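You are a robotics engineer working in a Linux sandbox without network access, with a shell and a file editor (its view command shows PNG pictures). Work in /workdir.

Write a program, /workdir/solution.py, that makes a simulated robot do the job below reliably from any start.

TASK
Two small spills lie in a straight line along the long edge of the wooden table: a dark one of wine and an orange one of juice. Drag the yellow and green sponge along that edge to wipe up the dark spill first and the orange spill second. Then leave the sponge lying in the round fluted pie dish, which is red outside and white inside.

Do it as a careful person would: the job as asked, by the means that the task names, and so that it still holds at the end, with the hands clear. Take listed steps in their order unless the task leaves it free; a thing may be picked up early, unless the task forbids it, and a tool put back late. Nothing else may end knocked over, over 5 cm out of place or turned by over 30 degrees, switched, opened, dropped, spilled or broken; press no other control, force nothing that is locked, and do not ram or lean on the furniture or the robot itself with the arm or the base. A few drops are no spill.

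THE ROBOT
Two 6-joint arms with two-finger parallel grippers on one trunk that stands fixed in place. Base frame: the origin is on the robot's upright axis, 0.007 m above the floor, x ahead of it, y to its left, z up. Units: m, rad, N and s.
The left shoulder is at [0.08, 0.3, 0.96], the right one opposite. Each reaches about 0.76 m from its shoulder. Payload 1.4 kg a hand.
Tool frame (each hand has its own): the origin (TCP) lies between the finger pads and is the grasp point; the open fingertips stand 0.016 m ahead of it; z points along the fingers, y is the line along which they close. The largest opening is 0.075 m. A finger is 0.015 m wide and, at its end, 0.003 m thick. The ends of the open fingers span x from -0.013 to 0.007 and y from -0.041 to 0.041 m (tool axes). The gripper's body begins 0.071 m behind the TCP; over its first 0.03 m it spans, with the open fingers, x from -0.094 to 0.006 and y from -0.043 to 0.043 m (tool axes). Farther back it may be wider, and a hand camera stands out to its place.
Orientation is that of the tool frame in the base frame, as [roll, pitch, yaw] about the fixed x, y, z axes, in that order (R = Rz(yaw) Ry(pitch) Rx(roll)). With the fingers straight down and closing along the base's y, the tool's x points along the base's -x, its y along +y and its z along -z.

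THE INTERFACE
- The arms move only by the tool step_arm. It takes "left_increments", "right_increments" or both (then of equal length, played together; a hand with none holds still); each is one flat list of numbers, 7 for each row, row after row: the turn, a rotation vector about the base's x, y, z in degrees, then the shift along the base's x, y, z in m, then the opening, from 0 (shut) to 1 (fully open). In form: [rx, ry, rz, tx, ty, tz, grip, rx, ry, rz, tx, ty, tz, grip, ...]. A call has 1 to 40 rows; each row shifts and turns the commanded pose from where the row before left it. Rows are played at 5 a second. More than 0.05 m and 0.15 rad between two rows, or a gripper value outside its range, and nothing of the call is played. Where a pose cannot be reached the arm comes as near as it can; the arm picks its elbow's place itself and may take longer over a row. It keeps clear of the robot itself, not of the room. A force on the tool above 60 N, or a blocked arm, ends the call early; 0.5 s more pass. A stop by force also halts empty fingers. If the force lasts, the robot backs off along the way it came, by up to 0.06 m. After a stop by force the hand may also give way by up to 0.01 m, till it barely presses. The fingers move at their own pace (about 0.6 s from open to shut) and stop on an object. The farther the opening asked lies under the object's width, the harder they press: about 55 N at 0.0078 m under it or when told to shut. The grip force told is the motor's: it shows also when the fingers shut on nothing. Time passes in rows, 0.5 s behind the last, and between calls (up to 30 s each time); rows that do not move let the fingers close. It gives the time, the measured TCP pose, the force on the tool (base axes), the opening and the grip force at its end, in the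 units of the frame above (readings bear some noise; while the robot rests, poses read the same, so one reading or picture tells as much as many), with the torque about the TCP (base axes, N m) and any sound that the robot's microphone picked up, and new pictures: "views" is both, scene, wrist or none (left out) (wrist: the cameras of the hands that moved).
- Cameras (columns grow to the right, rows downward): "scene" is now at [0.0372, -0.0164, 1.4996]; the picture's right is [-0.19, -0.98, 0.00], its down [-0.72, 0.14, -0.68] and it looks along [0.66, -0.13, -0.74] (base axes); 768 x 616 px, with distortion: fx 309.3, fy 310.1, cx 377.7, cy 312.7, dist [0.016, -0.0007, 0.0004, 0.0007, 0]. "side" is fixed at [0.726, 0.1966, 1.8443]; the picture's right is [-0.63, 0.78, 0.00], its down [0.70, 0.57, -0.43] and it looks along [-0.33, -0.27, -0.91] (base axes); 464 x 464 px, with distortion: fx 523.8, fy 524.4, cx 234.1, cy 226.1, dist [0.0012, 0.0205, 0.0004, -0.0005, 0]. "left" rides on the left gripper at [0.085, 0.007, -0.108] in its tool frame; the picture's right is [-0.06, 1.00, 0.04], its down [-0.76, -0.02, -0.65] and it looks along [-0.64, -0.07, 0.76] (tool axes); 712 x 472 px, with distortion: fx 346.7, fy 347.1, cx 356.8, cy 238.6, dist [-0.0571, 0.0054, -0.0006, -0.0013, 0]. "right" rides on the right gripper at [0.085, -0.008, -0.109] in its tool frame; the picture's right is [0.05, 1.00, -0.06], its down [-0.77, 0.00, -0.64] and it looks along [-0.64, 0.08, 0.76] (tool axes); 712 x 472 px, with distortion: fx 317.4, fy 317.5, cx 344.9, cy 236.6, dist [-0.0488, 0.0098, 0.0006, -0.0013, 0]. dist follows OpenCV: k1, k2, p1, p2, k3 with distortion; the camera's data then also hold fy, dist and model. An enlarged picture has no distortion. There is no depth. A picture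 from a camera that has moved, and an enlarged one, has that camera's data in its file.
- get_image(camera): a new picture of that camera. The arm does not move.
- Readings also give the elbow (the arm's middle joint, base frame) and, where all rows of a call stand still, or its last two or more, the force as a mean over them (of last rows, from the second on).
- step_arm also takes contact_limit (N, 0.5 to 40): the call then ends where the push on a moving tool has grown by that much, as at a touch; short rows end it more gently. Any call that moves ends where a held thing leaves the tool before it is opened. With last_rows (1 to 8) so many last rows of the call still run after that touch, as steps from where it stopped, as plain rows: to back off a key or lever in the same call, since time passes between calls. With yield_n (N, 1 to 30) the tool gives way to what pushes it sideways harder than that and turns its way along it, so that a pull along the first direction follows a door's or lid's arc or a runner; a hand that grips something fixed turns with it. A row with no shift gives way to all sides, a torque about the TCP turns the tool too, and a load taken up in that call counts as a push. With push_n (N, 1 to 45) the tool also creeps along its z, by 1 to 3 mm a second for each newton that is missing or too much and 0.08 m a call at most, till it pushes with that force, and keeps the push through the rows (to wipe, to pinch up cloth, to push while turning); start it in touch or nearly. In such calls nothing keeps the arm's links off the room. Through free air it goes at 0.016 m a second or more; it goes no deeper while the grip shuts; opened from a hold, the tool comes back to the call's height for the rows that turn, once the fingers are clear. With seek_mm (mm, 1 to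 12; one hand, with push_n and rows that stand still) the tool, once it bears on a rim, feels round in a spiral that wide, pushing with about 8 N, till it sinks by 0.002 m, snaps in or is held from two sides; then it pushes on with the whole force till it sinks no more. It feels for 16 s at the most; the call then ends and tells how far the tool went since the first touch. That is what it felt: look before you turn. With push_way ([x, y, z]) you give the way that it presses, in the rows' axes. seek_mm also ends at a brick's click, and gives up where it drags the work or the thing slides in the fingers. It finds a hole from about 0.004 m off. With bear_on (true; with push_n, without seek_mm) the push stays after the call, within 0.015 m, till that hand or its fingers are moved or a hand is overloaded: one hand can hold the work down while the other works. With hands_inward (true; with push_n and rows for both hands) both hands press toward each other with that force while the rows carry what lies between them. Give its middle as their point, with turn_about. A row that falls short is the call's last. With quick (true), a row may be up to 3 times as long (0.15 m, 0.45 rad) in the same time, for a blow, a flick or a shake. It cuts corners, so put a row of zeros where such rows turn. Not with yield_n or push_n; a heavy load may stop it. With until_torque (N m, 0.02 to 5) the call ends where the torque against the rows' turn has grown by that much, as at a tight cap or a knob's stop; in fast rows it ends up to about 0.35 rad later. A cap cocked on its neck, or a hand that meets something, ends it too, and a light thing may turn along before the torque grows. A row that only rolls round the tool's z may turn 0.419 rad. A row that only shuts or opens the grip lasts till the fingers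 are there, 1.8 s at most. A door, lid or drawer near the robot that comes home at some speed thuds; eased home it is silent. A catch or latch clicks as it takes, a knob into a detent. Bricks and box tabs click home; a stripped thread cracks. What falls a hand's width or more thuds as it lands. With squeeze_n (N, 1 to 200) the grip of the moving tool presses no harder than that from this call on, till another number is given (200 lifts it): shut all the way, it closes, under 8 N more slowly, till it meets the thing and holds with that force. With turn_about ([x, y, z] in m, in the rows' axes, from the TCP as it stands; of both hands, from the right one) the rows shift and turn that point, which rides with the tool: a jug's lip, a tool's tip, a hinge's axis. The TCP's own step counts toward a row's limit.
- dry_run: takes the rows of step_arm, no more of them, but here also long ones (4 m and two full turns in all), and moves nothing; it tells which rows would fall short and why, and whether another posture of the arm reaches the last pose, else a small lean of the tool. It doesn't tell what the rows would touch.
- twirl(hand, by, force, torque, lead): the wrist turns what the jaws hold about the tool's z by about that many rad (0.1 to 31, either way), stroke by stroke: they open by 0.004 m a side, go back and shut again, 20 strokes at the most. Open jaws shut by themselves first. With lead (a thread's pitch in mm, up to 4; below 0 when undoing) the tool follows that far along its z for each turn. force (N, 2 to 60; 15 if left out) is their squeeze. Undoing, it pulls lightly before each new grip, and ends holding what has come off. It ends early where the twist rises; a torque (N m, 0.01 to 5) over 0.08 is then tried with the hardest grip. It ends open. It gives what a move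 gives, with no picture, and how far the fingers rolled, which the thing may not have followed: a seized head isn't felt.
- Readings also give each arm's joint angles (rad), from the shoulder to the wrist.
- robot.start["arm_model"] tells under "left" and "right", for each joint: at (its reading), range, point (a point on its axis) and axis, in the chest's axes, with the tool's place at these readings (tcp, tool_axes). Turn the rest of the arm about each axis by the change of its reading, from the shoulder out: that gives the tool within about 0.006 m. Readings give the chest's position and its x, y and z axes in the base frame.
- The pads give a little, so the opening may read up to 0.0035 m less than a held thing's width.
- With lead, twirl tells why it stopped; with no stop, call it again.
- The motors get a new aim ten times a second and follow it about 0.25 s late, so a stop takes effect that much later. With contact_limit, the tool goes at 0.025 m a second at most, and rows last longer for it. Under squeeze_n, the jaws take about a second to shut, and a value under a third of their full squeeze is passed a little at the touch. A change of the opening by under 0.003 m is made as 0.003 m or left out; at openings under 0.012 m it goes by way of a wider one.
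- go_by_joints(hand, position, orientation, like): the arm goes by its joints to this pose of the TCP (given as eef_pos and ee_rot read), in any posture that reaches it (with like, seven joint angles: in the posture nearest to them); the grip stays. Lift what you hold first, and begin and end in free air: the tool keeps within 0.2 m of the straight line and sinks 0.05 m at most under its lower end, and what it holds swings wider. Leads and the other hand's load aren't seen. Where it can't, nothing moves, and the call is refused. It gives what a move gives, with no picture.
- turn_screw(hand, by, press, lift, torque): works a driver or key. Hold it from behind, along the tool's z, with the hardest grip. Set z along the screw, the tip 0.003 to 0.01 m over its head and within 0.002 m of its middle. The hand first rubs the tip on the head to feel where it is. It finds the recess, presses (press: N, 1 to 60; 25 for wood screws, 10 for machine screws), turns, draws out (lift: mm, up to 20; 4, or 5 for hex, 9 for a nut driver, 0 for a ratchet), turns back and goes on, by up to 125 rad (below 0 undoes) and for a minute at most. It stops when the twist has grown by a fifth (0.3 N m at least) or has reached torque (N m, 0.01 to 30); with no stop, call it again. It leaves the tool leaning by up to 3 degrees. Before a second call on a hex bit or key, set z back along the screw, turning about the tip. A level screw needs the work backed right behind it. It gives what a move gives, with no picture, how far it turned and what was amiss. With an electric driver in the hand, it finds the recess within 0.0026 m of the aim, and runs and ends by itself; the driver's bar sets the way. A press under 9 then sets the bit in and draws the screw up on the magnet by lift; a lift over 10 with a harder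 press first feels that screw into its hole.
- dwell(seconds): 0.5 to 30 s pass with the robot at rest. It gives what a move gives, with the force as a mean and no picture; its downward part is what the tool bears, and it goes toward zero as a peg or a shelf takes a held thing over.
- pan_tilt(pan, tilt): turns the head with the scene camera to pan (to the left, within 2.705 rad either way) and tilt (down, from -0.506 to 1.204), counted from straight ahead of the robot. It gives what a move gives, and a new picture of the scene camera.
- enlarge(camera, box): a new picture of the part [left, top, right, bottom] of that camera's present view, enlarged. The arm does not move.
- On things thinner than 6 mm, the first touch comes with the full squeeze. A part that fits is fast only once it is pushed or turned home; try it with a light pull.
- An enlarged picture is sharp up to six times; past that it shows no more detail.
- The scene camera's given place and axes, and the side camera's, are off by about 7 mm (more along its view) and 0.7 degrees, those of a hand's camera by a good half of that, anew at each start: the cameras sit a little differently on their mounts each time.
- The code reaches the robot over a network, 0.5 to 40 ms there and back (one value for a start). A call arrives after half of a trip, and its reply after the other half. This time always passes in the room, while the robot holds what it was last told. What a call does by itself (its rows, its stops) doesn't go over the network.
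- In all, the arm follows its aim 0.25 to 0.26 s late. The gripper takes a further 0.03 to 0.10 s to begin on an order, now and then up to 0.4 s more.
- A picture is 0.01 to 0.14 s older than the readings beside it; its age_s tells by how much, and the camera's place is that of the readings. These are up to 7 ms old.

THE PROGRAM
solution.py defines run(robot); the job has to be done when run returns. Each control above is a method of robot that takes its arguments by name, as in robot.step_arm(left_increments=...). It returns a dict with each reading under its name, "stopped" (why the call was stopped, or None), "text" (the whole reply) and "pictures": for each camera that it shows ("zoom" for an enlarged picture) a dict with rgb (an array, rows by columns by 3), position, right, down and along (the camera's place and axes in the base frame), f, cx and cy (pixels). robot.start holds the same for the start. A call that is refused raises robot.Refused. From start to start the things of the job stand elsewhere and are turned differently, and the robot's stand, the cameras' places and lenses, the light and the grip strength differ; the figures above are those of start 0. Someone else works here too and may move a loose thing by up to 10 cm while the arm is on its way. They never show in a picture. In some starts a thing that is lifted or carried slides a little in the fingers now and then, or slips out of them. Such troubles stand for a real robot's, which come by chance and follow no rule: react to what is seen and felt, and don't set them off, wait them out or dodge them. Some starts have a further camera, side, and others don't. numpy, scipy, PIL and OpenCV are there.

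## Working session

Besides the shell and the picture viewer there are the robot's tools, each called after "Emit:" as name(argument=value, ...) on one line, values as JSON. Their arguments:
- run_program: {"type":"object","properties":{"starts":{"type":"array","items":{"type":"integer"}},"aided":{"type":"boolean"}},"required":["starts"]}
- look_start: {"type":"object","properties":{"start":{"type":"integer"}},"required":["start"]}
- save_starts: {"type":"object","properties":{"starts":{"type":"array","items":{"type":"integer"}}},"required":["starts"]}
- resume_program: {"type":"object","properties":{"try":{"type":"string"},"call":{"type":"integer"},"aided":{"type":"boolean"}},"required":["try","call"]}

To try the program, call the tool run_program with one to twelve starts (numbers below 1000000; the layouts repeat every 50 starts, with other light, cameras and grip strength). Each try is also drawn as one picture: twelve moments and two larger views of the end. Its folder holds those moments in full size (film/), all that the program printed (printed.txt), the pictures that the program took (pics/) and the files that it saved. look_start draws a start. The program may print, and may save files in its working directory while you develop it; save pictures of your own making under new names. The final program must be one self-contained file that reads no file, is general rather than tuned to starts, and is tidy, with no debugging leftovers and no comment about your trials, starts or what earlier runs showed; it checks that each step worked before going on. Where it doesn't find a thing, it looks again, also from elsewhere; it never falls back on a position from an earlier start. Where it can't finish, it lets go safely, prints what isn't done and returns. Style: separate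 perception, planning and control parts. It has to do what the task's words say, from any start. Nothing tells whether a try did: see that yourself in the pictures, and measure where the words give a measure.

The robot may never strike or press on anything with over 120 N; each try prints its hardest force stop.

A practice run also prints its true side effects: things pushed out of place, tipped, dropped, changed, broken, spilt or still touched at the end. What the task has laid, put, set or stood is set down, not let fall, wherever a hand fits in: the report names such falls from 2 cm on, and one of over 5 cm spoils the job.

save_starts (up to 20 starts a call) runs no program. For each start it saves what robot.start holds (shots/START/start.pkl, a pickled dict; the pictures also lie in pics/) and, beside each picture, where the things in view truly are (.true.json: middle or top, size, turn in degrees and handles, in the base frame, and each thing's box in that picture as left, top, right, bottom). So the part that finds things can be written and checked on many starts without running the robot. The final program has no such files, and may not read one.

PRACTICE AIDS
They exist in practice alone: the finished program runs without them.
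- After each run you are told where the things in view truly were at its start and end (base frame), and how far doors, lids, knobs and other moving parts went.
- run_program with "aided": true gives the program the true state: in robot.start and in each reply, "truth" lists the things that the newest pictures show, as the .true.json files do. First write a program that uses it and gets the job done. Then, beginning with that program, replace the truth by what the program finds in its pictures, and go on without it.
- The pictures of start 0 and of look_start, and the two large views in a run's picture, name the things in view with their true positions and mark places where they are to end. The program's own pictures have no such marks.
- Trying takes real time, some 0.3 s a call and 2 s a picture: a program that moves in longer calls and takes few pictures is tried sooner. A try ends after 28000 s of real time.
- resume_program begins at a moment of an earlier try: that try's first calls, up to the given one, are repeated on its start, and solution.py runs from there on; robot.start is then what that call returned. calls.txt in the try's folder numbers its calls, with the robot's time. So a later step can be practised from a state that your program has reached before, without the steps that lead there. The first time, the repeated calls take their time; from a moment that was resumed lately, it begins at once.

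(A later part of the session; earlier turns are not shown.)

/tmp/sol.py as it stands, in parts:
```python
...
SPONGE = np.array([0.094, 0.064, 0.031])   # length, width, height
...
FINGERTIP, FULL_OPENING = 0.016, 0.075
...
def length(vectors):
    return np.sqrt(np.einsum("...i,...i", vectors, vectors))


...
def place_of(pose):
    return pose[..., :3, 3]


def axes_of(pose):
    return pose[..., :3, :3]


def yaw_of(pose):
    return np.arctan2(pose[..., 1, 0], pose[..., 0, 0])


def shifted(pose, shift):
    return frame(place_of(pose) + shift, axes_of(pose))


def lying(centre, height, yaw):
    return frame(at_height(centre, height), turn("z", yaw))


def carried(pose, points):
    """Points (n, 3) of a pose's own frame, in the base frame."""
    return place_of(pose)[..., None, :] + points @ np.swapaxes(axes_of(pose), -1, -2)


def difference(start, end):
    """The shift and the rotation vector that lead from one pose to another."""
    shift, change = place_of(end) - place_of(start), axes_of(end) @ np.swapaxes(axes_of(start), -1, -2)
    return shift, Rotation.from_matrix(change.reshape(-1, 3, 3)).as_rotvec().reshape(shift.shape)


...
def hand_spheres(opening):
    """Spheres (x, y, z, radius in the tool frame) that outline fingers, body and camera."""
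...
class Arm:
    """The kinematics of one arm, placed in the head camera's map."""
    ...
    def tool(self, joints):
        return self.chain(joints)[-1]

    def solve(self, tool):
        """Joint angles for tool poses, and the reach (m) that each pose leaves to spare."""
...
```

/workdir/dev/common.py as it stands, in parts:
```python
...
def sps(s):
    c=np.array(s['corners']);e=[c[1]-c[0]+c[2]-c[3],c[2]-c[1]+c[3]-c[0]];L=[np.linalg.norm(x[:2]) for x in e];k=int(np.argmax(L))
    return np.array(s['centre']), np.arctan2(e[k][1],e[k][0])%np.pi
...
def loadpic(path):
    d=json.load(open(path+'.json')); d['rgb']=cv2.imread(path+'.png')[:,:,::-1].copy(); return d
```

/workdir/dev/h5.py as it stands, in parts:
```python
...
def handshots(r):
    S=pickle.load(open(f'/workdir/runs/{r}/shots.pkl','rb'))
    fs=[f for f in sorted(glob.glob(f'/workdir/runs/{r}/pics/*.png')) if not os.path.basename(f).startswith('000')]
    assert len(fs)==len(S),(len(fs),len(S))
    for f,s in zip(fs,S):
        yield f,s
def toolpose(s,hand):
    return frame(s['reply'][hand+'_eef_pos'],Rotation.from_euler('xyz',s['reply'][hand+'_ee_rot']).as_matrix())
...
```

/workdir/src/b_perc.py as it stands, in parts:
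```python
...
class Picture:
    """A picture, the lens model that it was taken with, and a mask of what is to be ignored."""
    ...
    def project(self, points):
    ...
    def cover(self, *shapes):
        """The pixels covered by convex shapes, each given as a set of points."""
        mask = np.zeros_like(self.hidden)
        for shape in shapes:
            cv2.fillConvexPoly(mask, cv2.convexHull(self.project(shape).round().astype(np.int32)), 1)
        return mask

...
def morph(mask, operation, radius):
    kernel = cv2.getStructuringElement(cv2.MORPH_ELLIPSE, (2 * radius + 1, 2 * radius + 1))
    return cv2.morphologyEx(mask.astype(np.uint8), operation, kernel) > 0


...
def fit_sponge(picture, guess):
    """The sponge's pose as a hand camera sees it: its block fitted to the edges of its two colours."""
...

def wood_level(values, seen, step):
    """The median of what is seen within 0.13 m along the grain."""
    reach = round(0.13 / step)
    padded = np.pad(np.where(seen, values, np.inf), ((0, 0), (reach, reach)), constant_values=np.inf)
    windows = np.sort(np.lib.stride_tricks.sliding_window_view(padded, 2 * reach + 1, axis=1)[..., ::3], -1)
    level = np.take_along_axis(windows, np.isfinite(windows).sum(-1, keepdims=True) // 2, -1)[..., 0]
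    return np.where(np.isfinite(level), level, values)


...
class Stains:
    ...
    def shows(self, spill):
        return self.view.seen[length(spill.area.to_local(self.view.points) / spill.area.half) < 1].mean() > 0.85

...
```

View /workdir/m.png

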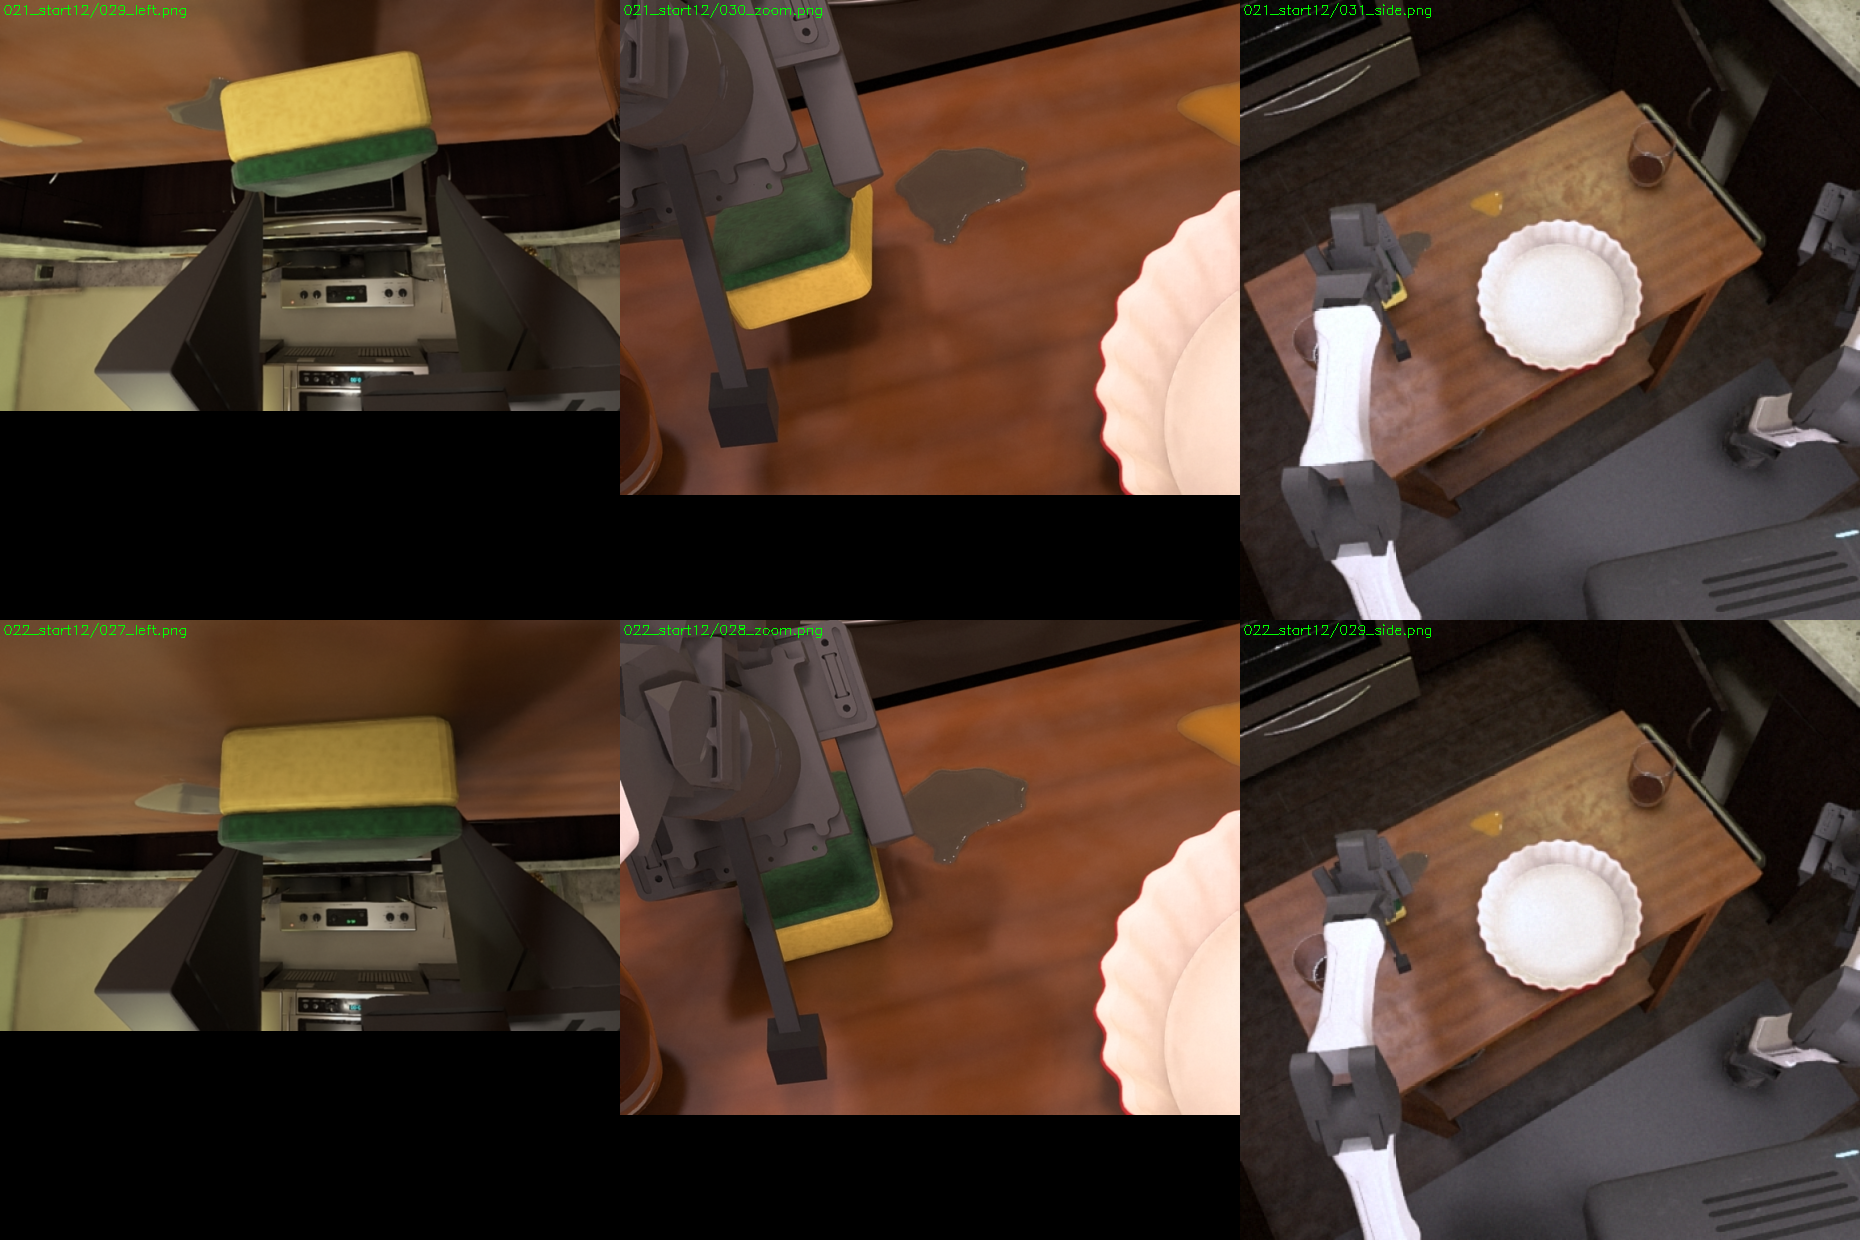

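```bash
cd /workdir && awk '$2>176 && $2<197' runs/019_start12/calls.txt; cat > solution.py <<'E'
import numpy as np
def run(robot):
    def show(tag, r):
        print(tag, r["right_eef_pos"], r["right_ee_rot"], r["right_joint angles"], r["stopped"], [l for l in r["text"].split("\n") if not l.startswith(("left", "right_", "chest", "head", "t:"))])
    show("start", robot.start)
    show("up", robot.step_arm(right_increments=[0,0,0,0,0,0.03,1]*6))
    show("out", robot.step_arm(right_increments=[0,0,0,0,-0.03,0,1]*8))
    show("far", robot.step_arm(right_increments=[0,0,0,0,-0.03,0,1]*12))
    show("rest", robot.step_arm(right_increments=[0,0,0,0,0,0,1]*2))
    show("back", robot.step_arm(right_increments=[0,0,0,0,0.03,0,1]*12))
    show("far+back", robot.step_arm(right_increments=[0,0,0,0,-0.03,0,1]*16+[0,0,0,0,0.03,0,1]*10))
    show("rest", robot.step_arm(right_increments=[0,0,0,0,0,0,1]*2))
    r = robot.dry_run(right_increments=[0,0,0,0,0,0,1]); print(r["text"])
    r = robot.dry_run(right_increments=[0,0,0,0,-0.6,0,1]); print(r["text"])
E
```

```text
100 177.8 s step_arm
101 185.9 s step_arm
102 187.4 s step_arm
103 189.1 s step_arm
104 190.5 s step_arm
105 192.6 s step_arm
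106 196.5 s step_arm
107 196.5 s enlarge
```

Emit:
run_program(starts=[0], aided=true)

```text
start 0: the program ran to its end; ended at 13 s after 9 calls; force stops 0; side effects: sponge was laid on the spill, not wiped over it; picture: runs/023_start0/film.png
truly, at the start (base frame, m): sponge middle [0.485, -0.246, 0.909]; pie dish middle [0.677, 0.079, 0.914], turned 1.0 degrees; wine glass middle [0.582, 0.276, 0.945], turned 144.0 degrees; wine glass middle [0.603, -0.287, 0.945], turned 68.0 degrees
truly, at the end (base frame, m): sponge middle [0.485, -0.246, 0.909]; pie dish middle [0.677, 0.079, 0.914], turned 1.0 degrees; wine glass middle [0.582, 0.276, 0.945], turned 144.0 degrees; wine glass middle [0.603, -0.287, 0.945], turned 68.0 degrees
start [0.2979, -0.2464, 0.8842] [-3.134, -0.001, -3.14] [0.192, 0.133, 0.0, 2.073, 0.937, 1.578, 0.19] None []
up [0.2961, -0.2474, 1.0322] [-3.134, 0.0, 3.141] [0.19, 0.068, 0.0, 1.546, 1.527, 1.578, 0.19] None ['right hand out of reach, approached as far as the arm can: row 6 (row 6: joint 4 at its end (1 is at the shoulder); short by 0.031 m and 0.0 rad)', "right joints allow a turn about the tool's z of: [1.745, -2.094]"]
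out [0.2959, -0.4584, 1.031] [-3.126, 0.0, 3.138] [-0.51, 0.202, 0.0, 1.398, 1.534, 1.583, -0.506] None ['right hand out of reach, approached as far as the arm can: row 8 (row 8: joint 4 at its end (1 is at the shoulder); short by 0.03 m and 0.0 rad)', "right joints allow a turn about the tool's z of: [2.618, -1.571]"]
far [0.296, -0.4864, 1.0294] [-3.123, 0.01, 3.14] [-0.581, 0.25, 0.0, 1.344, 1.529, 1.581, -0.581] None ['right hand out of reach, approached as far as the arm can: row 2 (row 2: joint 4 at its end (1 is at the shoulder); short by 0.03 m and 0.0 rad)', "right joints allow a turn about the tool's z of: [2.793, -1.396]"]
rest [0.296, -0.4864, 1.0295] [-3.121, 0.01, 3.14] [-0.581, 0.25, 0.0, 1.344, 1.529, 1.581, -0.581] None ["right joints allow a turn about the tool's z of: [2.793, -1.396]"]
back [0.2939, -0.1274, 1.0271] [-3.14, 0.009, -3.135] [0.56, 0.223, 0.0, 1.386, 1.525, 1.576, 0.553] None ["right joints allow a turn about the tool's z of: [1.396, -2.793]"]
far+back [0.2948, -0.5167, 1.0264] [-3.119, 0.012, 3.138] [-0.656, 0.314, 0.0, 1.271, 1.532, 1.581, -0.653] None ['right hand out of reach, approached as far as the arm can: row 14 (row 14: joint 4 at its end (1 is at the shoulder); short by 0.03 m and 0.0 rad)', "right joints allow a turn about the tool's z of: [0.349, -1.396]"]
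rest [0.2948, -0.5167, 1.0264] [-3.119, 0.012, 3.138] [-0.656, 0.314, 0.0, 1.271, 1.532, 1.581, -0.653] None ["right joints allow a turn about the tool's z of: [0.349, -1.396]"]
every row is in reach
right hand would fall short: row 1 (row 1: joint 4 at its end (1 is at the shoulder); short by 0.588 m and 0.0 rad; no clear posture reaches the last pose from here)
```

```bash
cd /workdir && cat > solution.py <<'E'
import numpy as np
def run(robot):
    def show(tag, r):
        print(tag, r["right_eef_pos"], r["right_ee_rot"], r["right_joint angles"], r["stopped"], [l for l in r["text"].split("\n") if not l.startswith(("left", "right_", "chest", "head", "t:"))])
    show("start", robot.start)
    show("rest", robot.step_arm(right_increments=[0,0,0,0,0,0,robot.start["right_grip_width"]/0.0751]*2))
E
```

```text
(no output)
```

Emit:
resume_program(try="019_start12", call=102, aided=true)

```text
start 12: the program ran to its end; ended at 188 s after 1 calls; force stops 0; side effects: sponge is still touched; picture: runs/024_start12/film.png
truly, at the start (base frame, m): sponge middle [0.359, 0.1, 0.921]; pie dish middle [0.421, -0.162, 0.927], turned -12.0 degrees; wine glass middle [0.517, 0.204, 0.957], turned -53.0 degrees; wine glass middle [0.561, -0.434, 0.957], turned -96.0 degrees
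truly, at the end (base frame, m): sponge middle [0.642, -0.109, 0.943]; pie dish middle [0.421, -0.162, 0.927], turned -12.0 degrees; wine glass middle [0.561, -0.434, 0.957], turned -96.0 degrees; wine glass middle [0.517, 0.205, 0.957], turned -54.0 degrees
start [0.6341, -0.1057, 0.976] [-3.14, 0.733, -3.121] [0.372, 1.098, 0.0, 0.284, 1.059, 1.805, 0.265] None ["right hand out of reach, approached as far as the arm can: row 5 (row 5: the arm can't take that pose from this posture; short by 0.013 m and 0.017 rad)", "right joints allow a turn about the tool's z of: [0.175, -0.175]"]
rest [0.634, -0.1057, 0.9758] [-3.14, 0.732, -3.121] [0.372, 1.098, 0.0, 0.284, 1.059, 1.805, 0.265] None ["right joints allow a turn about the tool's z of: [1.745, -0.175]"]
```

Emit:
resume_program(try="019_start12", call=104, aided=true)

```text
start 12: the program ran to its end; ended at 191 s after 1 calls; force stops 0; side effects: none; picture: runs/025_start12/film.png
truly, at the start (base frame, m): sponge middle [0.359, 0.1, 0.921]; pie dish middle [0.421, -0.162, 0.927], turned -12.0 degrees; wine glass middle [0.517, 0.204, 0.957], turned -53.0 degrees; wine glass middle [0.561, -0.434, 0.957], turned -96.0 degrees
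truly, at the end (base frame, m): sponge middle [0.647, -0.107, 0.921]; pie dish middle [0.421, -0.162, 0.927], turned -12.0 degrees; wine glass middle [0.517, 0.205, 0.957], turned -54.0 degrees; wine glass middle [0.561, -0.434, 0.957], turned -96.0 degrees
start [0.6315, -0.103, 0.9488] [3.14, 0.738, -3.119] [0.377, 0.935, 0.0, 0.71, 0.789, 1.805, 0.267] None ["right hand out of reach, approached as far as the arm can: row 1 (row 1: the arm can't take that pose from this posture; short by 0.0 m and 0.052 rad)", "right joints allow a turn about the tool's z of: [1.745, -2.269]"]
rest [0.6315, -0.103, 0.9488] [3.14, 0.738, -3.119] [0.377, 0.935, 0.0, 0.71, 0.789, 1.805, 0.267] None ["right joints allow a turn about the tool's z of: [1.745, -2.269]"]
```

```bash
cd /workdir && grep -h STOPPED runs/019_*/log.txt | head; grep -h SOUND runs/019_*/log.txt | head; grep -v "scene sponge" runs/019_start6/log.txt | cut -c1-170 | sed 's/ rot .*F / F /'; grep -v "scene sponge\|^    t=" runs/019_start1/log.txt | cut -c1-170
```

```text
    STOPPED stopped in row 3 (right hand): the held thing left the tool; the commanded pose is now the measured one
    STOPPED stopped in row 2 (right hand): the held thing left the tool; the commanded pose is now the measured one
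    t=2.2 left at [0.201 0.502 1.059] err [-2. -3. -1.] F [-1.9, -3.5, -4.8] w 0.0749 0.1
    t=4.5 right at [ 0.204 -0.504  1.06 ] err [ 1.  0. -0.] F [2.4, -3.5, 3.7] w 0.0749 0.1
  pic0 get_image scene truth [0.609, 0.137, 0.922] 174 top 0.937 NEW pie dish [0.413, -0.187, 0.928] NEW wine glass [0.532, -0.351, 0.958] 
  pic1 enlarge scene truth [0.609, 0.137, 0.922] 174 top 0.937 
drag over Rpin(45,68,88) (0.621,0.139,0.900,174) (0.656,0.029,0.900,174) (0.653,-0.076,0.900,174) via (0.528,0.055,1.040,134) (0.528,0.055,1.040,134) (0.527,0.076,1.005,1
    t=12.6 right at [0.529 0.073 1.015] err [ 2. -2. 10.] F [0.1, 0.0, 1.3] w 0.0749 0.1
  pic2 enlarge scene truth [0.609, 0.137, 0.922] 174 top 0.937 NEW wine glass [0.5, 0.186, 0.958] 
  pic3 get_image right truth [0.609, 0.137, 0.922] 174 top 0.937 
  measured (0.604,0.146,0.905,178) expected (0.621,0.139,0.900,174) error so far [0. 0. 0.]
    t=14.7 right at [0.608 0.15  0.977] err [ 2. -2.  6.] F [-9.5, -7.0, -1.2] w 0.0 41.9
    t=15.8 right at [0.608 0.151 0.967] err [ 2. -1. 11.] F [-1.2, -1.3, 2.7] w 0.0 41.9
    t=16.7 right at [0.606 0.152 0.96 ] err [ 2. -1. 11.] F [0.5, -0.4, 2.1] w 0.0 42.1
    t=17.7 right at [0.607 0.152 0.958] err [ 2. -0. 12.] F [0.5, 0.1, 1.6] w 0.0 42.8
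  pic4 get_image right truth [0.609, 0.137, 0.922] 174 top 0.937 
  measured (0.627,0.135,0.897,179) expected (0.621,0.139,0.900,178) error so far [-0.017  0.007  0.005]
    t=28.9 right at [ 0.64  -0.056  0.937] err [ 5.  8. 16.] F [3.5, 1.9, 0.3] w 0.0 42.4
    t=30.6 right at [ 0.641 -0.056  0.968] err [  1.   1. -11.] F [-2.0, 0.0, -2.7] w 0.0 42.1
    t=35.4 right at [ 0.217 -0.507  1.057] err [ 2.  1. -2.] F [-1.0, 4.4, -4.4] w 0.0 42.2
  pic5 enlarge scene truth [0.65, -0.069, 0.922] 176 top 0.937 
The wine spill is wiped up.
  spill visible True juice [ 0.656 -0.168] wet [0. 0.] [33. 30.]
drag over Rpin(45,45,-70) (0.664,-0.071,0.900,176) (0.660,-0.082,0.900,176) (0.656,-0.230,0.900,176) via (0.566,-0.224,1.097,109) (0.566,-0.224,1.097,109) (0.645,-0.159,1
    t=43.4 right at [ 0.645 -0.163  1.013] err [-1. -4.  1.] F [-6.1, -1.7, -2.7] w 0.0749 0.0
  pic6 enlarge scene truth [0.65, -0.069, 0.922] 176 top 0.937 
  pic7 get_image right truth [0.65, -0.069, 0.922] 176 top 0.937 
  measured (0.661,-0.063,0.913,2) expected (0.664,-0.071,0.900,176) error so far [-0.011  0.004  0.001]
    t=45.3 right at [ 0.66  -0.062  0.979] err [ 1. -2.  4.] F [-11.6, -4.0, -4.2] w 0.0 39.2
    t=46.4 right at [ 0.66  -0.062  0.96 ] err [ 1. -2. -0.] F [3.3, 0.5, 0.7] w 0.0 39.7
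  pic8 get_image right truth [0.65, -0.069, 0.922] 176 top 0.937 
  measured (0.673,-0.073,0.895,2) expected (0.664,-0.071,0.900,2) error so far [-0.014  0.011  0.015]
    t=55.0 right at [ 0.655 -0.213  0.939] err [10.  8. 12.] F [6.1, 0.8, 3.3] w 0.0 39.1
    t=56.8 right at [ 0.656 -0.211  0.983] err [1. 2. 2.] F [-2.2, -1.2, -1.2] w 0.0 39.5
    t=62.2 right at [ 0.21  -0.513  1.049] err [ 1.  2. -1.] F [1.4, 0.8, -0.9] w 0.0 39.8
  pic9 enlarge scene truth [0.655, -0.215, 0.922] 177 top 0.937 
  spill visible False juice [ 0.656 -0.168] wet [0. 0.] [33. 30.]
take Rgrip42/20 (0.671,-0.219,0.900,177) via (0.466,-0.219,1.033,176) (0.466,-0.219,1.033,176) (0.509,-0.201,1.004,177)
    t=68.0 right at [ 0.507 -0.204  1.004] err [-3. -3. -0.] F [-3.9, -1.9, -1.8] w 0.0749 0.2
  pic10 enlarge scene truth [0.655, -0.215, 0.922] 177 top 0.937 
  pic11 get_image right truth [0.655, -0.215, 0.922] 177 top 0.937 
  measured (0.660,-0.213,0.895,2) expected (0.671,-0.219,0.900,177) error so far [-0.005  0.009  0.01 ]
    t=69.9 right at [ 0.618 -0.219  0.99 ] err [-0.  2.  3.] F [-12.6, -1.3, -5.5] w 0.0749 0.0
    t=71.2 right at [ 0.629 -0.219  0.964] err [-2.  2.  2.] F [-3.3, -0.5, 0.2] w 0.0749 0.1
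    t=72.1 right at [ 0.63  -0.22   0.963] err [-2.  2.  2.] F [-6.2, -0.9, -1.6] w 0.0749 0.0
  pic12 get_image right truth [0.655, -0.215, 0.922] 177 top 0.937 
  measured (0.673,-0.233,0.898,3) expected (0.671,-0.219,0.900,2) error so far [-0.016  0.015  0.005]
    t=73.4 right at [ 0.637 -0.219  0.96 ] err [1. 2. 7.] F [1.2, 0.5, 1.7] w 0.0749 0.1
    t=74.3 right at [ 0.636 -0.221  0.952] err [1. 2. 5.] F [2.4, 0.3, 0.9] w 0.0749 0.0
    t=75.6 right at [ 0.649 -0.219  0.927] err [-2.  1.  2.] F [-7.1, 0.1, -0.1] w 0.0749 0.0
    t=76.6 right at [ 0.651 -0.22   0.925] err [-3.  1.  2.] F [-6.7, -0.5, -1.6] w 0.0749 0.0
    STOPPED stopped in row 3 (right hand): the held thing left the tool; the commanded pose is now the measured one
    t=79.6 right at [ 0.655 -0.22   0.929] err [2. 1. 6.] F [4.8, 1.2, 3.5] w 0.036 7.1
    t=80.9 right at [ 0.651 -0.22   0.953] err [-1.  0. -7.] F [-4.5, -0.1, -2.9] w 0.036 7.3
wipe Rgrip42/20 (0.650,-0.088,0.900,13) (0.647,-0.205,0.900,13) (0.663,-0.206,0.900,13) (0.666,-0.098,0.900,13) via (0.651,-0.220,0.960,3) (0.651,-0.220,0.960,3) (0.630,-
    t=84.3 right at [ 0.629 -0.094  0.963] err [-1. -1.  3.] F [-11.4, -5.5, -4.4] w 0.036 6.7
    STOPPED stopped in row 2 (right hand): the held thing left the tool; the commanded pose is now the measured one
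    t=95.5 right at [ 0.649 -0.106  0.928] err [11. -0. 23.] F [-4.7, -2.6, 2.0] w 0.036 7.5
    t=97.0 right at [ 0.642 -0.105  0.954] err [-4. -2. -6.] F [-3.4, -1.6, -2.2] w 0.036 7.1
    t=100.3 right at [ 0.433 -0.251  0.954] err [-4.  1. -6.] F [5.3, 1.2, 1.3] w 0.036 6.9
  pic13 enlarge scene truth [0.431, -0.241, 0.944] 19 top 0.964 NEW pie dish [0.407, -0.19, 0.928] 
The juice spill is wiped up.
  spill visible True 
place Rgrip42/20 (0.372,-0.208,0.981,30) (0.385,-0.204,0.945,30) (0.399,-0.200,0.908,30) via (0.436,-0.252,0.960,25) (0.436,-0.252,0.960,25) (0.355,-0.218,1.006,30)
    t=103.4 right at [ 0.353 -0.218  1.   ] err [-2.  0. -6.] F [3.2, -1.1, 0.7] w 0.036 7.1
  pic14 enlarge scene truth [0.351, -0.208, 0.991] 25 top 1.01 
    t=105.8 right at [ 0.383 -0.208  0.934] err [ 9.  4. 13.] F [-0.9, -1.0, 4.8] w 0.036 7.6
    t=107.3 right at [ 0.378 -0.209  0.926] err [4. 3. 5.] F [-0.1, -0.2, 2.8] w 0.0749 0.2
    t=109.4 right at [ 0.34  -0.229  0.992] err [-4.  1. -9.] F [-0.2, 1.5, -2.9] w 0.0749 0.0
    t=112.3 right at [ 0.216 -0.503  1.05 ] err [-2.  3. -6.] F [-1.4, 2.0, -3.8] w 0.0749 0.1
  pic15 enlarge scene truth [0.381, -0.199, 0.929] 25 top 0.944 NEW pie dish [0.424, -0.186, 0.928] 
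  spill visible True 
The sponge lies in the pie dish.
Rpin(45,68,88):wine Rpin(45,45,-70):juice Rgrip42/20 wipe:juice place
  pic0 get_image scene truth [0.545, -0.092, 0.923] 19 top 0.939 NEW pie dish [0.646, 0.168, 0.931] NEW wine glass [0.444, 0.395, 0.959] 
  pic1 enlarge scene truth [0.545, -0.092, 0.923] 19 top 0.939 
take Rgrip42/0 (0.555,-0.088,0.900,18) via (0.203,-0.505,1.060,125) (0.203,-0.505,1.060,125) (0.420,-0.164,0.995,18)
  pic2 enlarge scene truth [0.545, -0.092, 0.923] 19 top 0.939 NEW wine glass [0.617, -0.205, 0.959] 
  pic3 get_image right truth [0.545, -0.092, 0.923] 19 top 0.939 
  measured (0.551,-0.091,0.908,19) expected (0.555,-0.088,0.900,18) error so far [0. 0. 0.]
  pic4 get_image right truth [0.545, -0.092, 0.923] 19 top 0.939 
  measured (0.555,-0.089,0.898,19) expected (0.555,-0.088,0.900,19) error so far [-0.005 -0.003  0.008]
wipe Rgrip42/0 (0.482,-0.131,0.900,21) (0.461,0.067,0.900,21) (0.445,0.065,0.900,21) (0.457,-0.043,0.900,21) via (0.555,-0.088,0.960,19) (0.555,-0.088,0.960,19) (0.482,-0
  pic5 enlarge scene truth [0.491, -0.075, 0.954] 26 top 0.973 
The wine spill is wiped up.
  spill visible True juice [0.439 0.196] wet [0. 0.] [31. 28.]
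set aside Rgrip42/0 (0.450,0.059,0.900,15) via (0.503,-0.072,0.960,27) (0.503,-0.072,0.960,27) (0.450,0.059,0.960,15)
  pic6 enlarge scene truth [0.437, 0.055, 0.923] 14 top 0.939 
  spill visible True juice [0.439 0.196] wet [0. 0.] [31. 28.]
take Lgrip42/0 (0.444,0.066,0.900,14) via (0.203,0.505,1.060,55) (0.203,0.505,1.060,55) (0.287,-0.064,1.000,14)
  pic7 enlarge scene truth [0.437, 0.055, 0.923] 14 top 0.939 
  pic8 get_image left truth [0.437, 0.055, 0.923] 14 top 0.939 
  measured (0.428,0.035,0.911,13) expected (0.444,0.066,0.900,14) error so far [0. 0. 0.]
  pic9 get_image left truth [0.437, 0.055, 0.923] 14 top 0.939 
  measured (0.450,0.074,0.899,14) expected (0.444,0.066,0.900,13) error so far [-0.016 -0.031  0.011]
wipe Lgrip42/0 (0.464,0.037,0.900,6) (0.444,0.232,0.900,6) (0.428,0.230,0.900,6) (0.439,0.125,0.900,6) via (0.444,0.066,0.960,14) (0.444,0.066,0.960,14) (0.464,0.037,0.96
  pic10 enlarge scene truth [0.445, 0.272, 0.951] 175 top 0.971 
  spill visible True juice [0.439 0.196] wet [28. 18.] [15. 14.]
wipe Lgrip42/0 (0.443,0.063,0.900,6) (0.424,0.244,0.900,6) (0.408,0.243,0.900,6) (0.418,0.151,0.900,6) via (0.455,0.294,0.960,175) (0.455,0.294,0.960,175) (0.443,0.063,0.
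  pic11 enlarge scene truth [0.424, 0.28, 0.952] 4 top 0.971 
The juice spill is wiped up.
  spill visible True 
place Lgrip42/0 (0.601,0.200,0.981,165) (0.615,0.197,0.945,165) (0.629,0.194,0.908,165) via (0.462,0.269,0.978,177) (0.462,0.269,0.978,177) (0.601,0.200,1.006,165)
  pic12 enlarge scene truth [0.593, 0.186, 1.003] 166 top 1.022 
  pic13 enlarge scene truth [0.614, 0.181, 0.931] 167 top 0.946 
  spill visible True 
The sponge lies in the pie dish.
Rgrip42/0 wipe:wine aside Lgrip42/0 wipe:juice wipe:juice place
```

View /workdir/runs/019_start6/film.png

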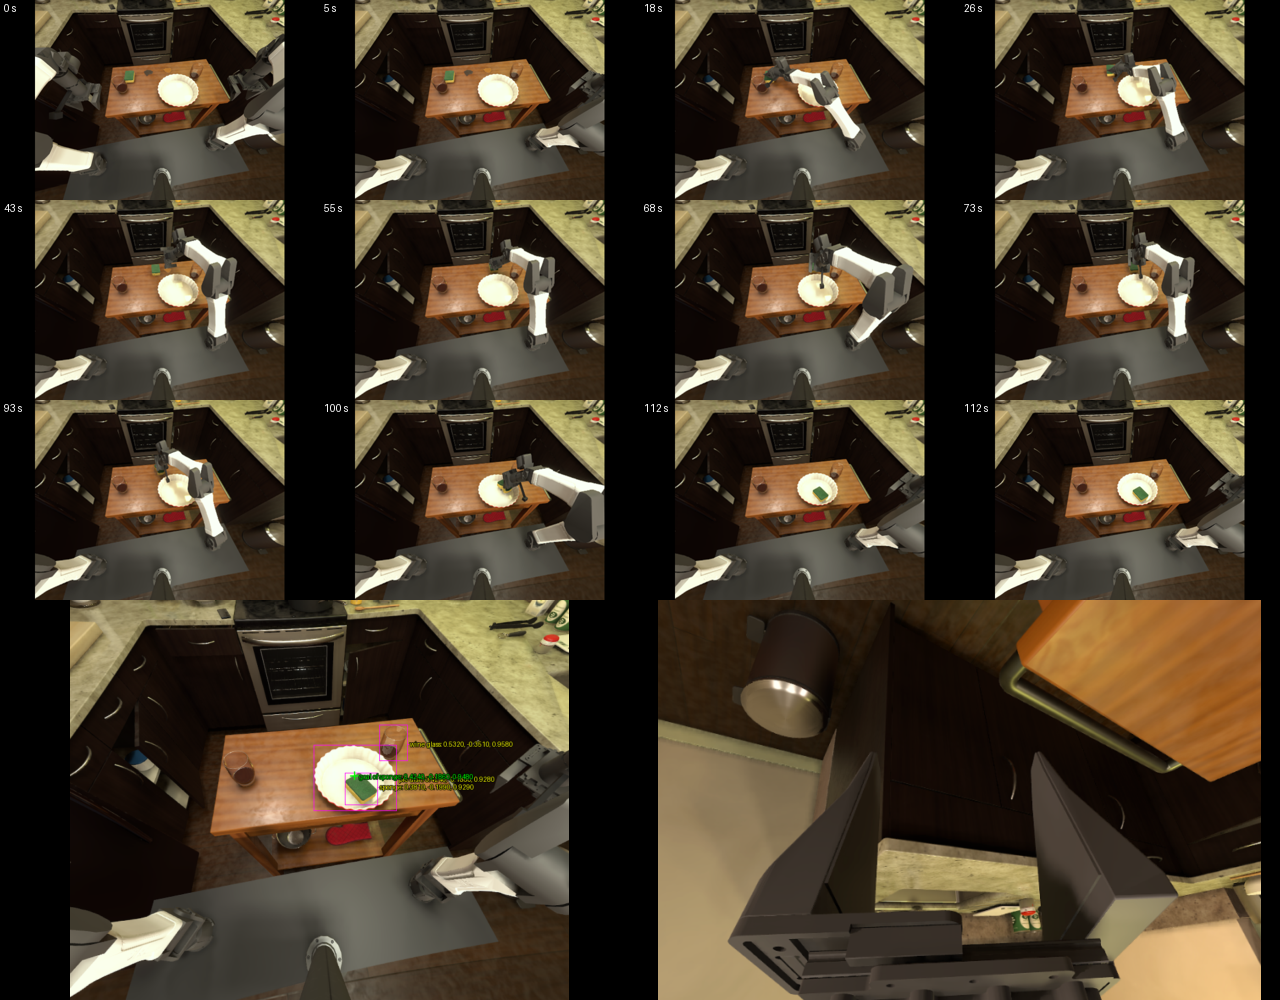

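```bash
cd /workdir && python - <<'E'
import re
s=open('src/b_perc.py').read()
s=s.replace('''def wood_level(''','''CAMERA_ERRORS = np.array(list(product(np.arange(-8, 9, 2), np.arange(-12, 12.5, 0.75), np.arange(-12, 13, 2)))) / 1000


def match_fingers(picture, tool):
    """For each error that a hand camera's given place may have, how sharply the open fingers' outline then shows."""
    corners = np.array([(-31, 1.5, -10), (-5, 0.5, 17), (7, 1.5, 17), (7, 5.5, 2), (9, 8, -20)]) / 1000
    finger = np.concatenate([np.linspace(*ends, 8, endpoint=False) for ends in zip(corners, corners[1:])])
    fingers = (finger + (0, FULL_OPENING / 2, 0)) * np.array([[(1, 1, 1)], [(1, -1, 1)]])
    pixels = picture.project(carried(tool, fingers + CAMERA_ERRORS[:, None, None]))
    normals = np.gradient(pixels.mean(0), axis=1) * (1, -1)
    slopes = np.stack(np.gradient(cv2.GaussianBlur(np.log(picture.rgb + 10.0), (0, 0), 1.5), axis=(0, 1)), -1)
    columns, rows = np.moveaxis(np.clip(pixels.round().astype(int), 0, picture.size - 1), -1, 0)
    return np.sqrt(length(np.einsum("...ij,...j", slopes[rows, columns], normals)) / length(normals)).mean((1, 2))


def wood_level(''')
open('src/b_perc.py','w').write(s)
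E
cd dev && cat > k1.py <<'E'
from common import *
from h5 import *
def meas(r):
    out={'left':[],'right':[]}
    shots=list(handshots(r))
    for hand in out:
        L=[(f,s) for f,s in shots if f[:-4].endswith(hand)]
        sc=sum(match_fingers(Picture(loadpic(f[:-4])),toolpose(s,hand)) for f,s in L if s['reply'][hand+'_grip_width']>0.073)
        if not L: continue
        ce=CAMERA_ERRORS[sc.argmax()]
        for f,s in L:
            e=s['errors'][hand=='right']; p=Picture(loadpic(f[:-4])); tool=toolpose(s,hand); w=s['reply'][hand+'_grip_width']; p.position-=axes_of(tool)@ce
            sp=hand_spheres(w); fingers=sp[sp[:,2]>-0.05]
            p.hidden |= morph(p.cover(*(carried(tool, fingers[side * fingers[:, 1] > 0, :3]) for side in (-1, 1))), cv2.MORPH_DILATE, 14)
            seen=fit_sponge(p,shifted(s['expected'],e))
            t=[x for x in s['truth'] if x['name']=='sponge']
            if seen is None or not t: continue
            c,y=sps(t[0]); y=y+np.pi*np.round((yaw_of(seen)-y)/np.pi); T=lying(c,t[0]['top_z']-SPONGE[2],y)
            out[hand].append((tool,T@np.linalg.inv(seen)@tool,length(place_of(tool)-place_of(seen))))
        print(r,hand,'camera error',ce*1000)
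    return out
for r in sys.argv[1:]:
    for hand,L in meas(r).items():
        if not L: continue
        A=Arm(hand,1 if hand=='left' else -1); R=np.array([l[0] for l in L]); T=np.array([l[1] for l in L]); q=A.solve(R)[0]
        d,w=difference(R,T)
        def res(x):
            a,b=difference(shifted(A.tool(q+x[:6]),x[6:]),T); return a,b
        x=optimize.least_squares(lambda x:np.r_[res(x)[0].ravel()/0.003,res(x)[1].ravel()/0.015,x[:6]/0.035,x[6:]/0.005],np.zeros(9)).x
        a,b=res(x); print(hand,'offsets',np.degrees(x[:6]).round(1),(x[6:]*1000).round())
        for i in range(len(L)): print('   q',q[i].round(1),f'd {L[i][2]:.2f} err',(d[i]*1000).round(),np.degrees(w[i]).round(1),'tool',np.degrees(w[i]@axes_of(R[i])).round(1),' resid',(a[i]*1000).round(),np.degrees(b[i]).round(1))
E
OMP_NUM_THREADS=1 python k1.py 019_start{0,1,4,6,9,12}
```

```text
019_start0 left camera error [ 2.   7.5 -2. ]
019_start0 right camera error [-4.  0.  0.]
left offsets [ 0.1  0.   0.5 -1.  -1.1  0.1] [-1.  1. -2.]
   q [-1.2  0.5  1.1  1.4  0.7 -1.4] d 0.23 err [ -1.  -2. -10.] [-0.2  0.8  0.3] tool [-0.3  0.8 -0.2]  resid [ 2.  1. -5.] [ 0.6 -0.   0.4]
   q [-0.7  0.3  1.7  0.7  0.6 -0.8] d 0.08 err [-3. -3. -0.] [-1.6 -0.3 -1. ] tool [ 1.9  0.2 -0.3]  resid [-2. -0.  4.] [-0.7 -0.5 -0.6]
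right offsets [-0.8 -0.9  0.4 -0.5  1.1 -1.2] [-3. -1. -1.]
   q [-0.2  0.5  1.2  1.5  0.7 -1.6] d 0.11 err [-2. -5.  4.] [ 1.2 -2.4  0.3] tool [ 1.5 -1.4 -1.8]  resid [-0. -1. -0.] [ 0.4 -0.4  0.3]
   q [-0.1  0.6  1.2  1.3  0.7 -1.5] d 0.07 err [-1. -4.  4.] [ 0.8 -2.1 -0.2] tool [ 1.6 -1.  -1.2]  resid [-1.  0. -0.] [-0.1 -0.1 -0.3]
019_start1 left camera error [ 4. -3.  4.]
019_start1 right camera error [-2.  -1.5 -2. ]
left offsets [ 1.2 -0.1  0.9  0.4 -0.8  0.4] [ 4.  2. -2.]
   q [-1.2  0.5  1.1  1.4  0.7 -1.4] d 0.20 err [11. 15. -8.] [1.5 1.  1. ] tool [-2.   0.5  0.4]  resid [ 3.  4. -1.] [ 0.5 -0.2  0.2]
   q [-0.8  0.3  1.5  0.8  0.6 -0.9] d 0.07 err [ 4.  8. -8.] [-0.2  1.2 -0. ] tool [-0.1  1.2  0.1]  resid [-1. -3.  1.] [-0.8 -0.2 -0.6]
right offsets [-0.3 -1.6  1.2 -1.7  0.4  1.1] [-5. -1. -4.]
   q [ 0.4 -0.1  2.   0.5 -0.   0. ] d 0.18 err [-7.  1.  2.] [ 2.  -2.4 -1.5] tool [ 0.1 -2.9  1.8]  resid [-2.  1. -0.] [ 0.2 -0.8 -0.7]
   q [ 0.4  0.4  1.5  0.5 -0.1  0.1] d 0.07 err [-4. -2.  5.] [ 2.1 -1.8 -0.2] tool [-0.9 -2.4  1.1]  resid [-0. -1. -1.] [ 0.3 -0.3  0.6]
019_start4 left camera error [ 2.  3. -6.]
019_start4 right camera error [4.  1.5 2. ]
left offsets [-0.3 -0.6  1.3 -1.4  0.1  0.9] [-0.  2. -4.]
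   q [-0.7  0.1  1.8  0.6  0.2 -0.2] d 0.22 err [-0.  2. -8.] [-0.6 -1.3 -0.8] tool [ 0.6 -1.5  0.6]  resid [ 1.  1. -3.] [-0.7 -0.5  0. ]
   q [-0.7  0.7  1.   0.7  0.2 -0.3] d 0.08 err [-1. -0. -3.] [ 0.6 -0.9 -1.1] tool [ 0.1 -0.6  1.4]  resid [-1.  0.  1.] [ 0.4 -0.1 -0.3]
right offsets [ 0.4  0.4  1.2  0.2 -1.5 -3. ] [ 7. -2. -2.]
   q [ 0.5  0.5  1.6  0.  -0.4  1.8] d 0.15 err [  5. -10. -22.] [-3.  -0.2  1.6] tool [-0.1 -0.  -3.4]  resid [ 3. -6. -4.] [ 1.1 -1.4  1. ]
   q [ 0.3  1.   0.8  0.3 -0.3  1.7] d 0.07 err [  2.   3. -16.] [-5.5  3.  -0.1] tool [ 3.  -2.5 -4.8]  resid [-1.  5.  4.] [-1.6  1.4 -0.7]
019_start6 right camera error [ 2. -3.  0.]
right offsets [-0.8 -0.1  0.8 -1.9 -0.9  5.5] [-9.  4. -2.]
   q [ 0.5  0.5  1.6 -0.2  0.2  1.4] d 0.15 err [-2. -2. -1.] [ 4.4  1.8 -4. ] tool [-1.7 -2.2  5.5]  resid [-1.  0. -4.] [ 0.3 -0.6 -0.5]
   q [ 0.6  1.   1.  -0.1  0.2  1.4] d 0.07 err [-3. -2.  3.] [ 1.4 -1.5 -6. ] tool [-1.8 -5.8  1.9]  resid [-4.  0. -0.] [-2.6 -4.1 -2.6]
   q [ 0.2  0.7  1.   0.8  0.4 -1.7] d 0.14 err [-6. -8. -7.] [ 5.3  2.6 -5.7] tool [ 1.7 -0.7  8. ]  resid [-0. -2. -3.] [ 2.9  1.1 -0.5]
   q [ 0.4  0.9  0.8  0.7  0.4 -1.6] d 0.07 err [-4. -7. -3.] [ 4.1  3.  -5.6] tool [ 1.4 -0.   7.4]  resid [-0. -1.  2.] [ 1.9  1.2 -0.4]
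   q [ 0.3  0.2  1.5  0.7 -0.2  0.3] d 0.19 err [-1.  0. -1.] [ 3.4 -1.5 -5.3] tool [ 1.  -1.2  6.3]  resid [ 2. -1.  2.] [-0.   0.1  0.1]
   q [ 0.2  0.7  1.1  0.7 -0.1  0.1] d 0.08 err [-3.  4.  1.] [ 3.3 -0.6 -5.9] tool [ 1.5 -0.7  6.6]  resid [1. 5. 3.] [ 0.1  0.6 -0.5]
019_start9 left camera error [0. 0. 4.]
left offsets [-0.4  0.   0.4 -1.4  0.5 -0.7] [-2.  0. -4.]
   q [-0.3  0.5  1.5 -0.  -0.5  1.7] d 0.19 err [ 1. -5. -9.] [-1.5 -0.2  0.3] tool [-1.2 -0.1 -1. ]  resid [ 3. -2. -6.] [-1.   0.3  0. ]
   q [-0.5  1.1  0.8  0.  -0.3  1.7] d 0.07 err [-3. -3. -2.] [-1.2 -0.2  0.3] tool [-1.   0.  -0.7]  resid [-0.  1.  2.] [-0.5  0.3  0.1]
   q [-0.2  0.3  1.5  1.  -0.7  1.1] d 0.13 err [-2. -2. -6.] [ 0.1 -1.6  0.1] tool [-1.3 -0.2  0.9]  resid [-3.  0.  0.] [-0.1 -1.  -0.1]
   q [-0.3  0.4  1.5  0.8 -0.6  0.9] d 0.07 err [-0. -2. -3.] [ 0.3 -1.8  0.1] tool [-1.4 -0.1  1.1]  resid [-1.  1.  3.] [ 0.3 -1.3 -0.1]
019_start12 left camera error [ 0.  -1.5 -2. ]
019_start12 right camera error [-4.   -0.75  0.  ]
left offsets [-0.1 -0.4  0.3 -3.4 -0.2 -0.6] [-10.   1.  -1.]
   q [ 0.   0.1  1.8  1.2 -0.7  1.4] d 0.15 err [-1.  1.  4.] [-0.6 -3.2  0.6] tool [-2.7 -0.9  1.6]  resid [-2.  1.  3.] [-0.3 -0.1  0.2]
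   q [-0.3  0.   1.9  0.8 -0.7  1. ] d 0.07 err [-3. -3.  7.] [-1.4 -2.9  0.6] tool [-2.4 -1.6  1.4]  resid [-3.  1.  3.] [ 0.  -0.1  0.4]
   q [-0.4 -0.2  2.1  0.6 -0.   0. ] d 0.18 err [-3. -4.  7.] [-2.1 -4.1  0.5] tool [-0.1 -4.6 -0.5]  resid [-2.  1.  0.] [-0.2 -1.1  0.2]
   q [-0.5  0.3  1.7  0.4  0.  -0. ] d 0.07 err [-4. -6. 10.] [-2.2 -3.9  0.3] tool [ 0.2 -4.5 -0.5]  resid [-2. -0.  1.] [-0.2 -1.   0.1]
   q [-0.6  0.4  1.3  0.8  0.4 -0.5] d 0.19 err [ 3. -7.  3.] [-2.2 -3.1  0.4] tool [ 1.3 -3.1 -1.7]  resid [ 5. -0. -4.] [ 0.4 -0.4  0.2]
   q [-0.5  0.9  0.8  0.8  0.3 -0.3] d 0.08 err [-0. -8.  5.] [-1.9 -3.2  0. ] tool [ 1.3 -3.3 -1.2]  resid [ 0. -2. -3.] [ 0.3 -0.2 -0.2]
right offsets [-0.2 -0.2  2.1 -0.2  0.4  0. ] [ 8. -3. -3.]
   q [ 0.6  0.3  1.7  0.3 -0.1  1.6] d 0.18 err [  4.  -6. -21.] [-1.4 -0.3 -0. ] tool [ 0.5 -0.8 -1.1]  resid [ 1.  1. -4.] [-0.6 -1.8 -0.1]
   q [ 0.6  0.9  0.9  0.4 -0.1  1.6] d 0.07 err [  2.  -5. -16.] [-2.8 -0.3  0.4] tool [ 1.2 -1.2 -2.3]  resid [-2.  2.  1.] [-2.  -1.9  0.3]
   q [ 0.2  0.5  1.3  0.5  0.4 -1.6] d 0.17 err [  3.  -7. -20.] [2.1 3.2 0.1] tool [-1.6 -1.9  2.9]  resid [-0. -2. -3.] [2.2 1.4 0. ]
   q [ 0.4  0.7  1.2  0.3  0.4 -1.5] d 0.07 err [  2.  -7. -15.] [0.8 3.2 0.2] tool [-2.2 -1.2  2.2]  resid [-0. -1.  2.] [1.2 1.5 0.1]
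   q [ 1.3 -0.3  2.   0.8 -0.4  0.6] d 0.24 err [ 12. -10. -16.] [-0.   1.7  0.3] tool [-0.9  1.5  0.4]  resid [ 6. -1. -1.] [1.5 0.9 0.3]
   q [ 1.1  0.4  1.5  0.6 -0.4  0.4] d 0.08 err [  4. -10. -12.] [-1.8  0.6  0.5] tool [ 0.6  1.4 -1.2]  resid [-1. -0.  3.] [-0.4 -0.5  0.5]
```

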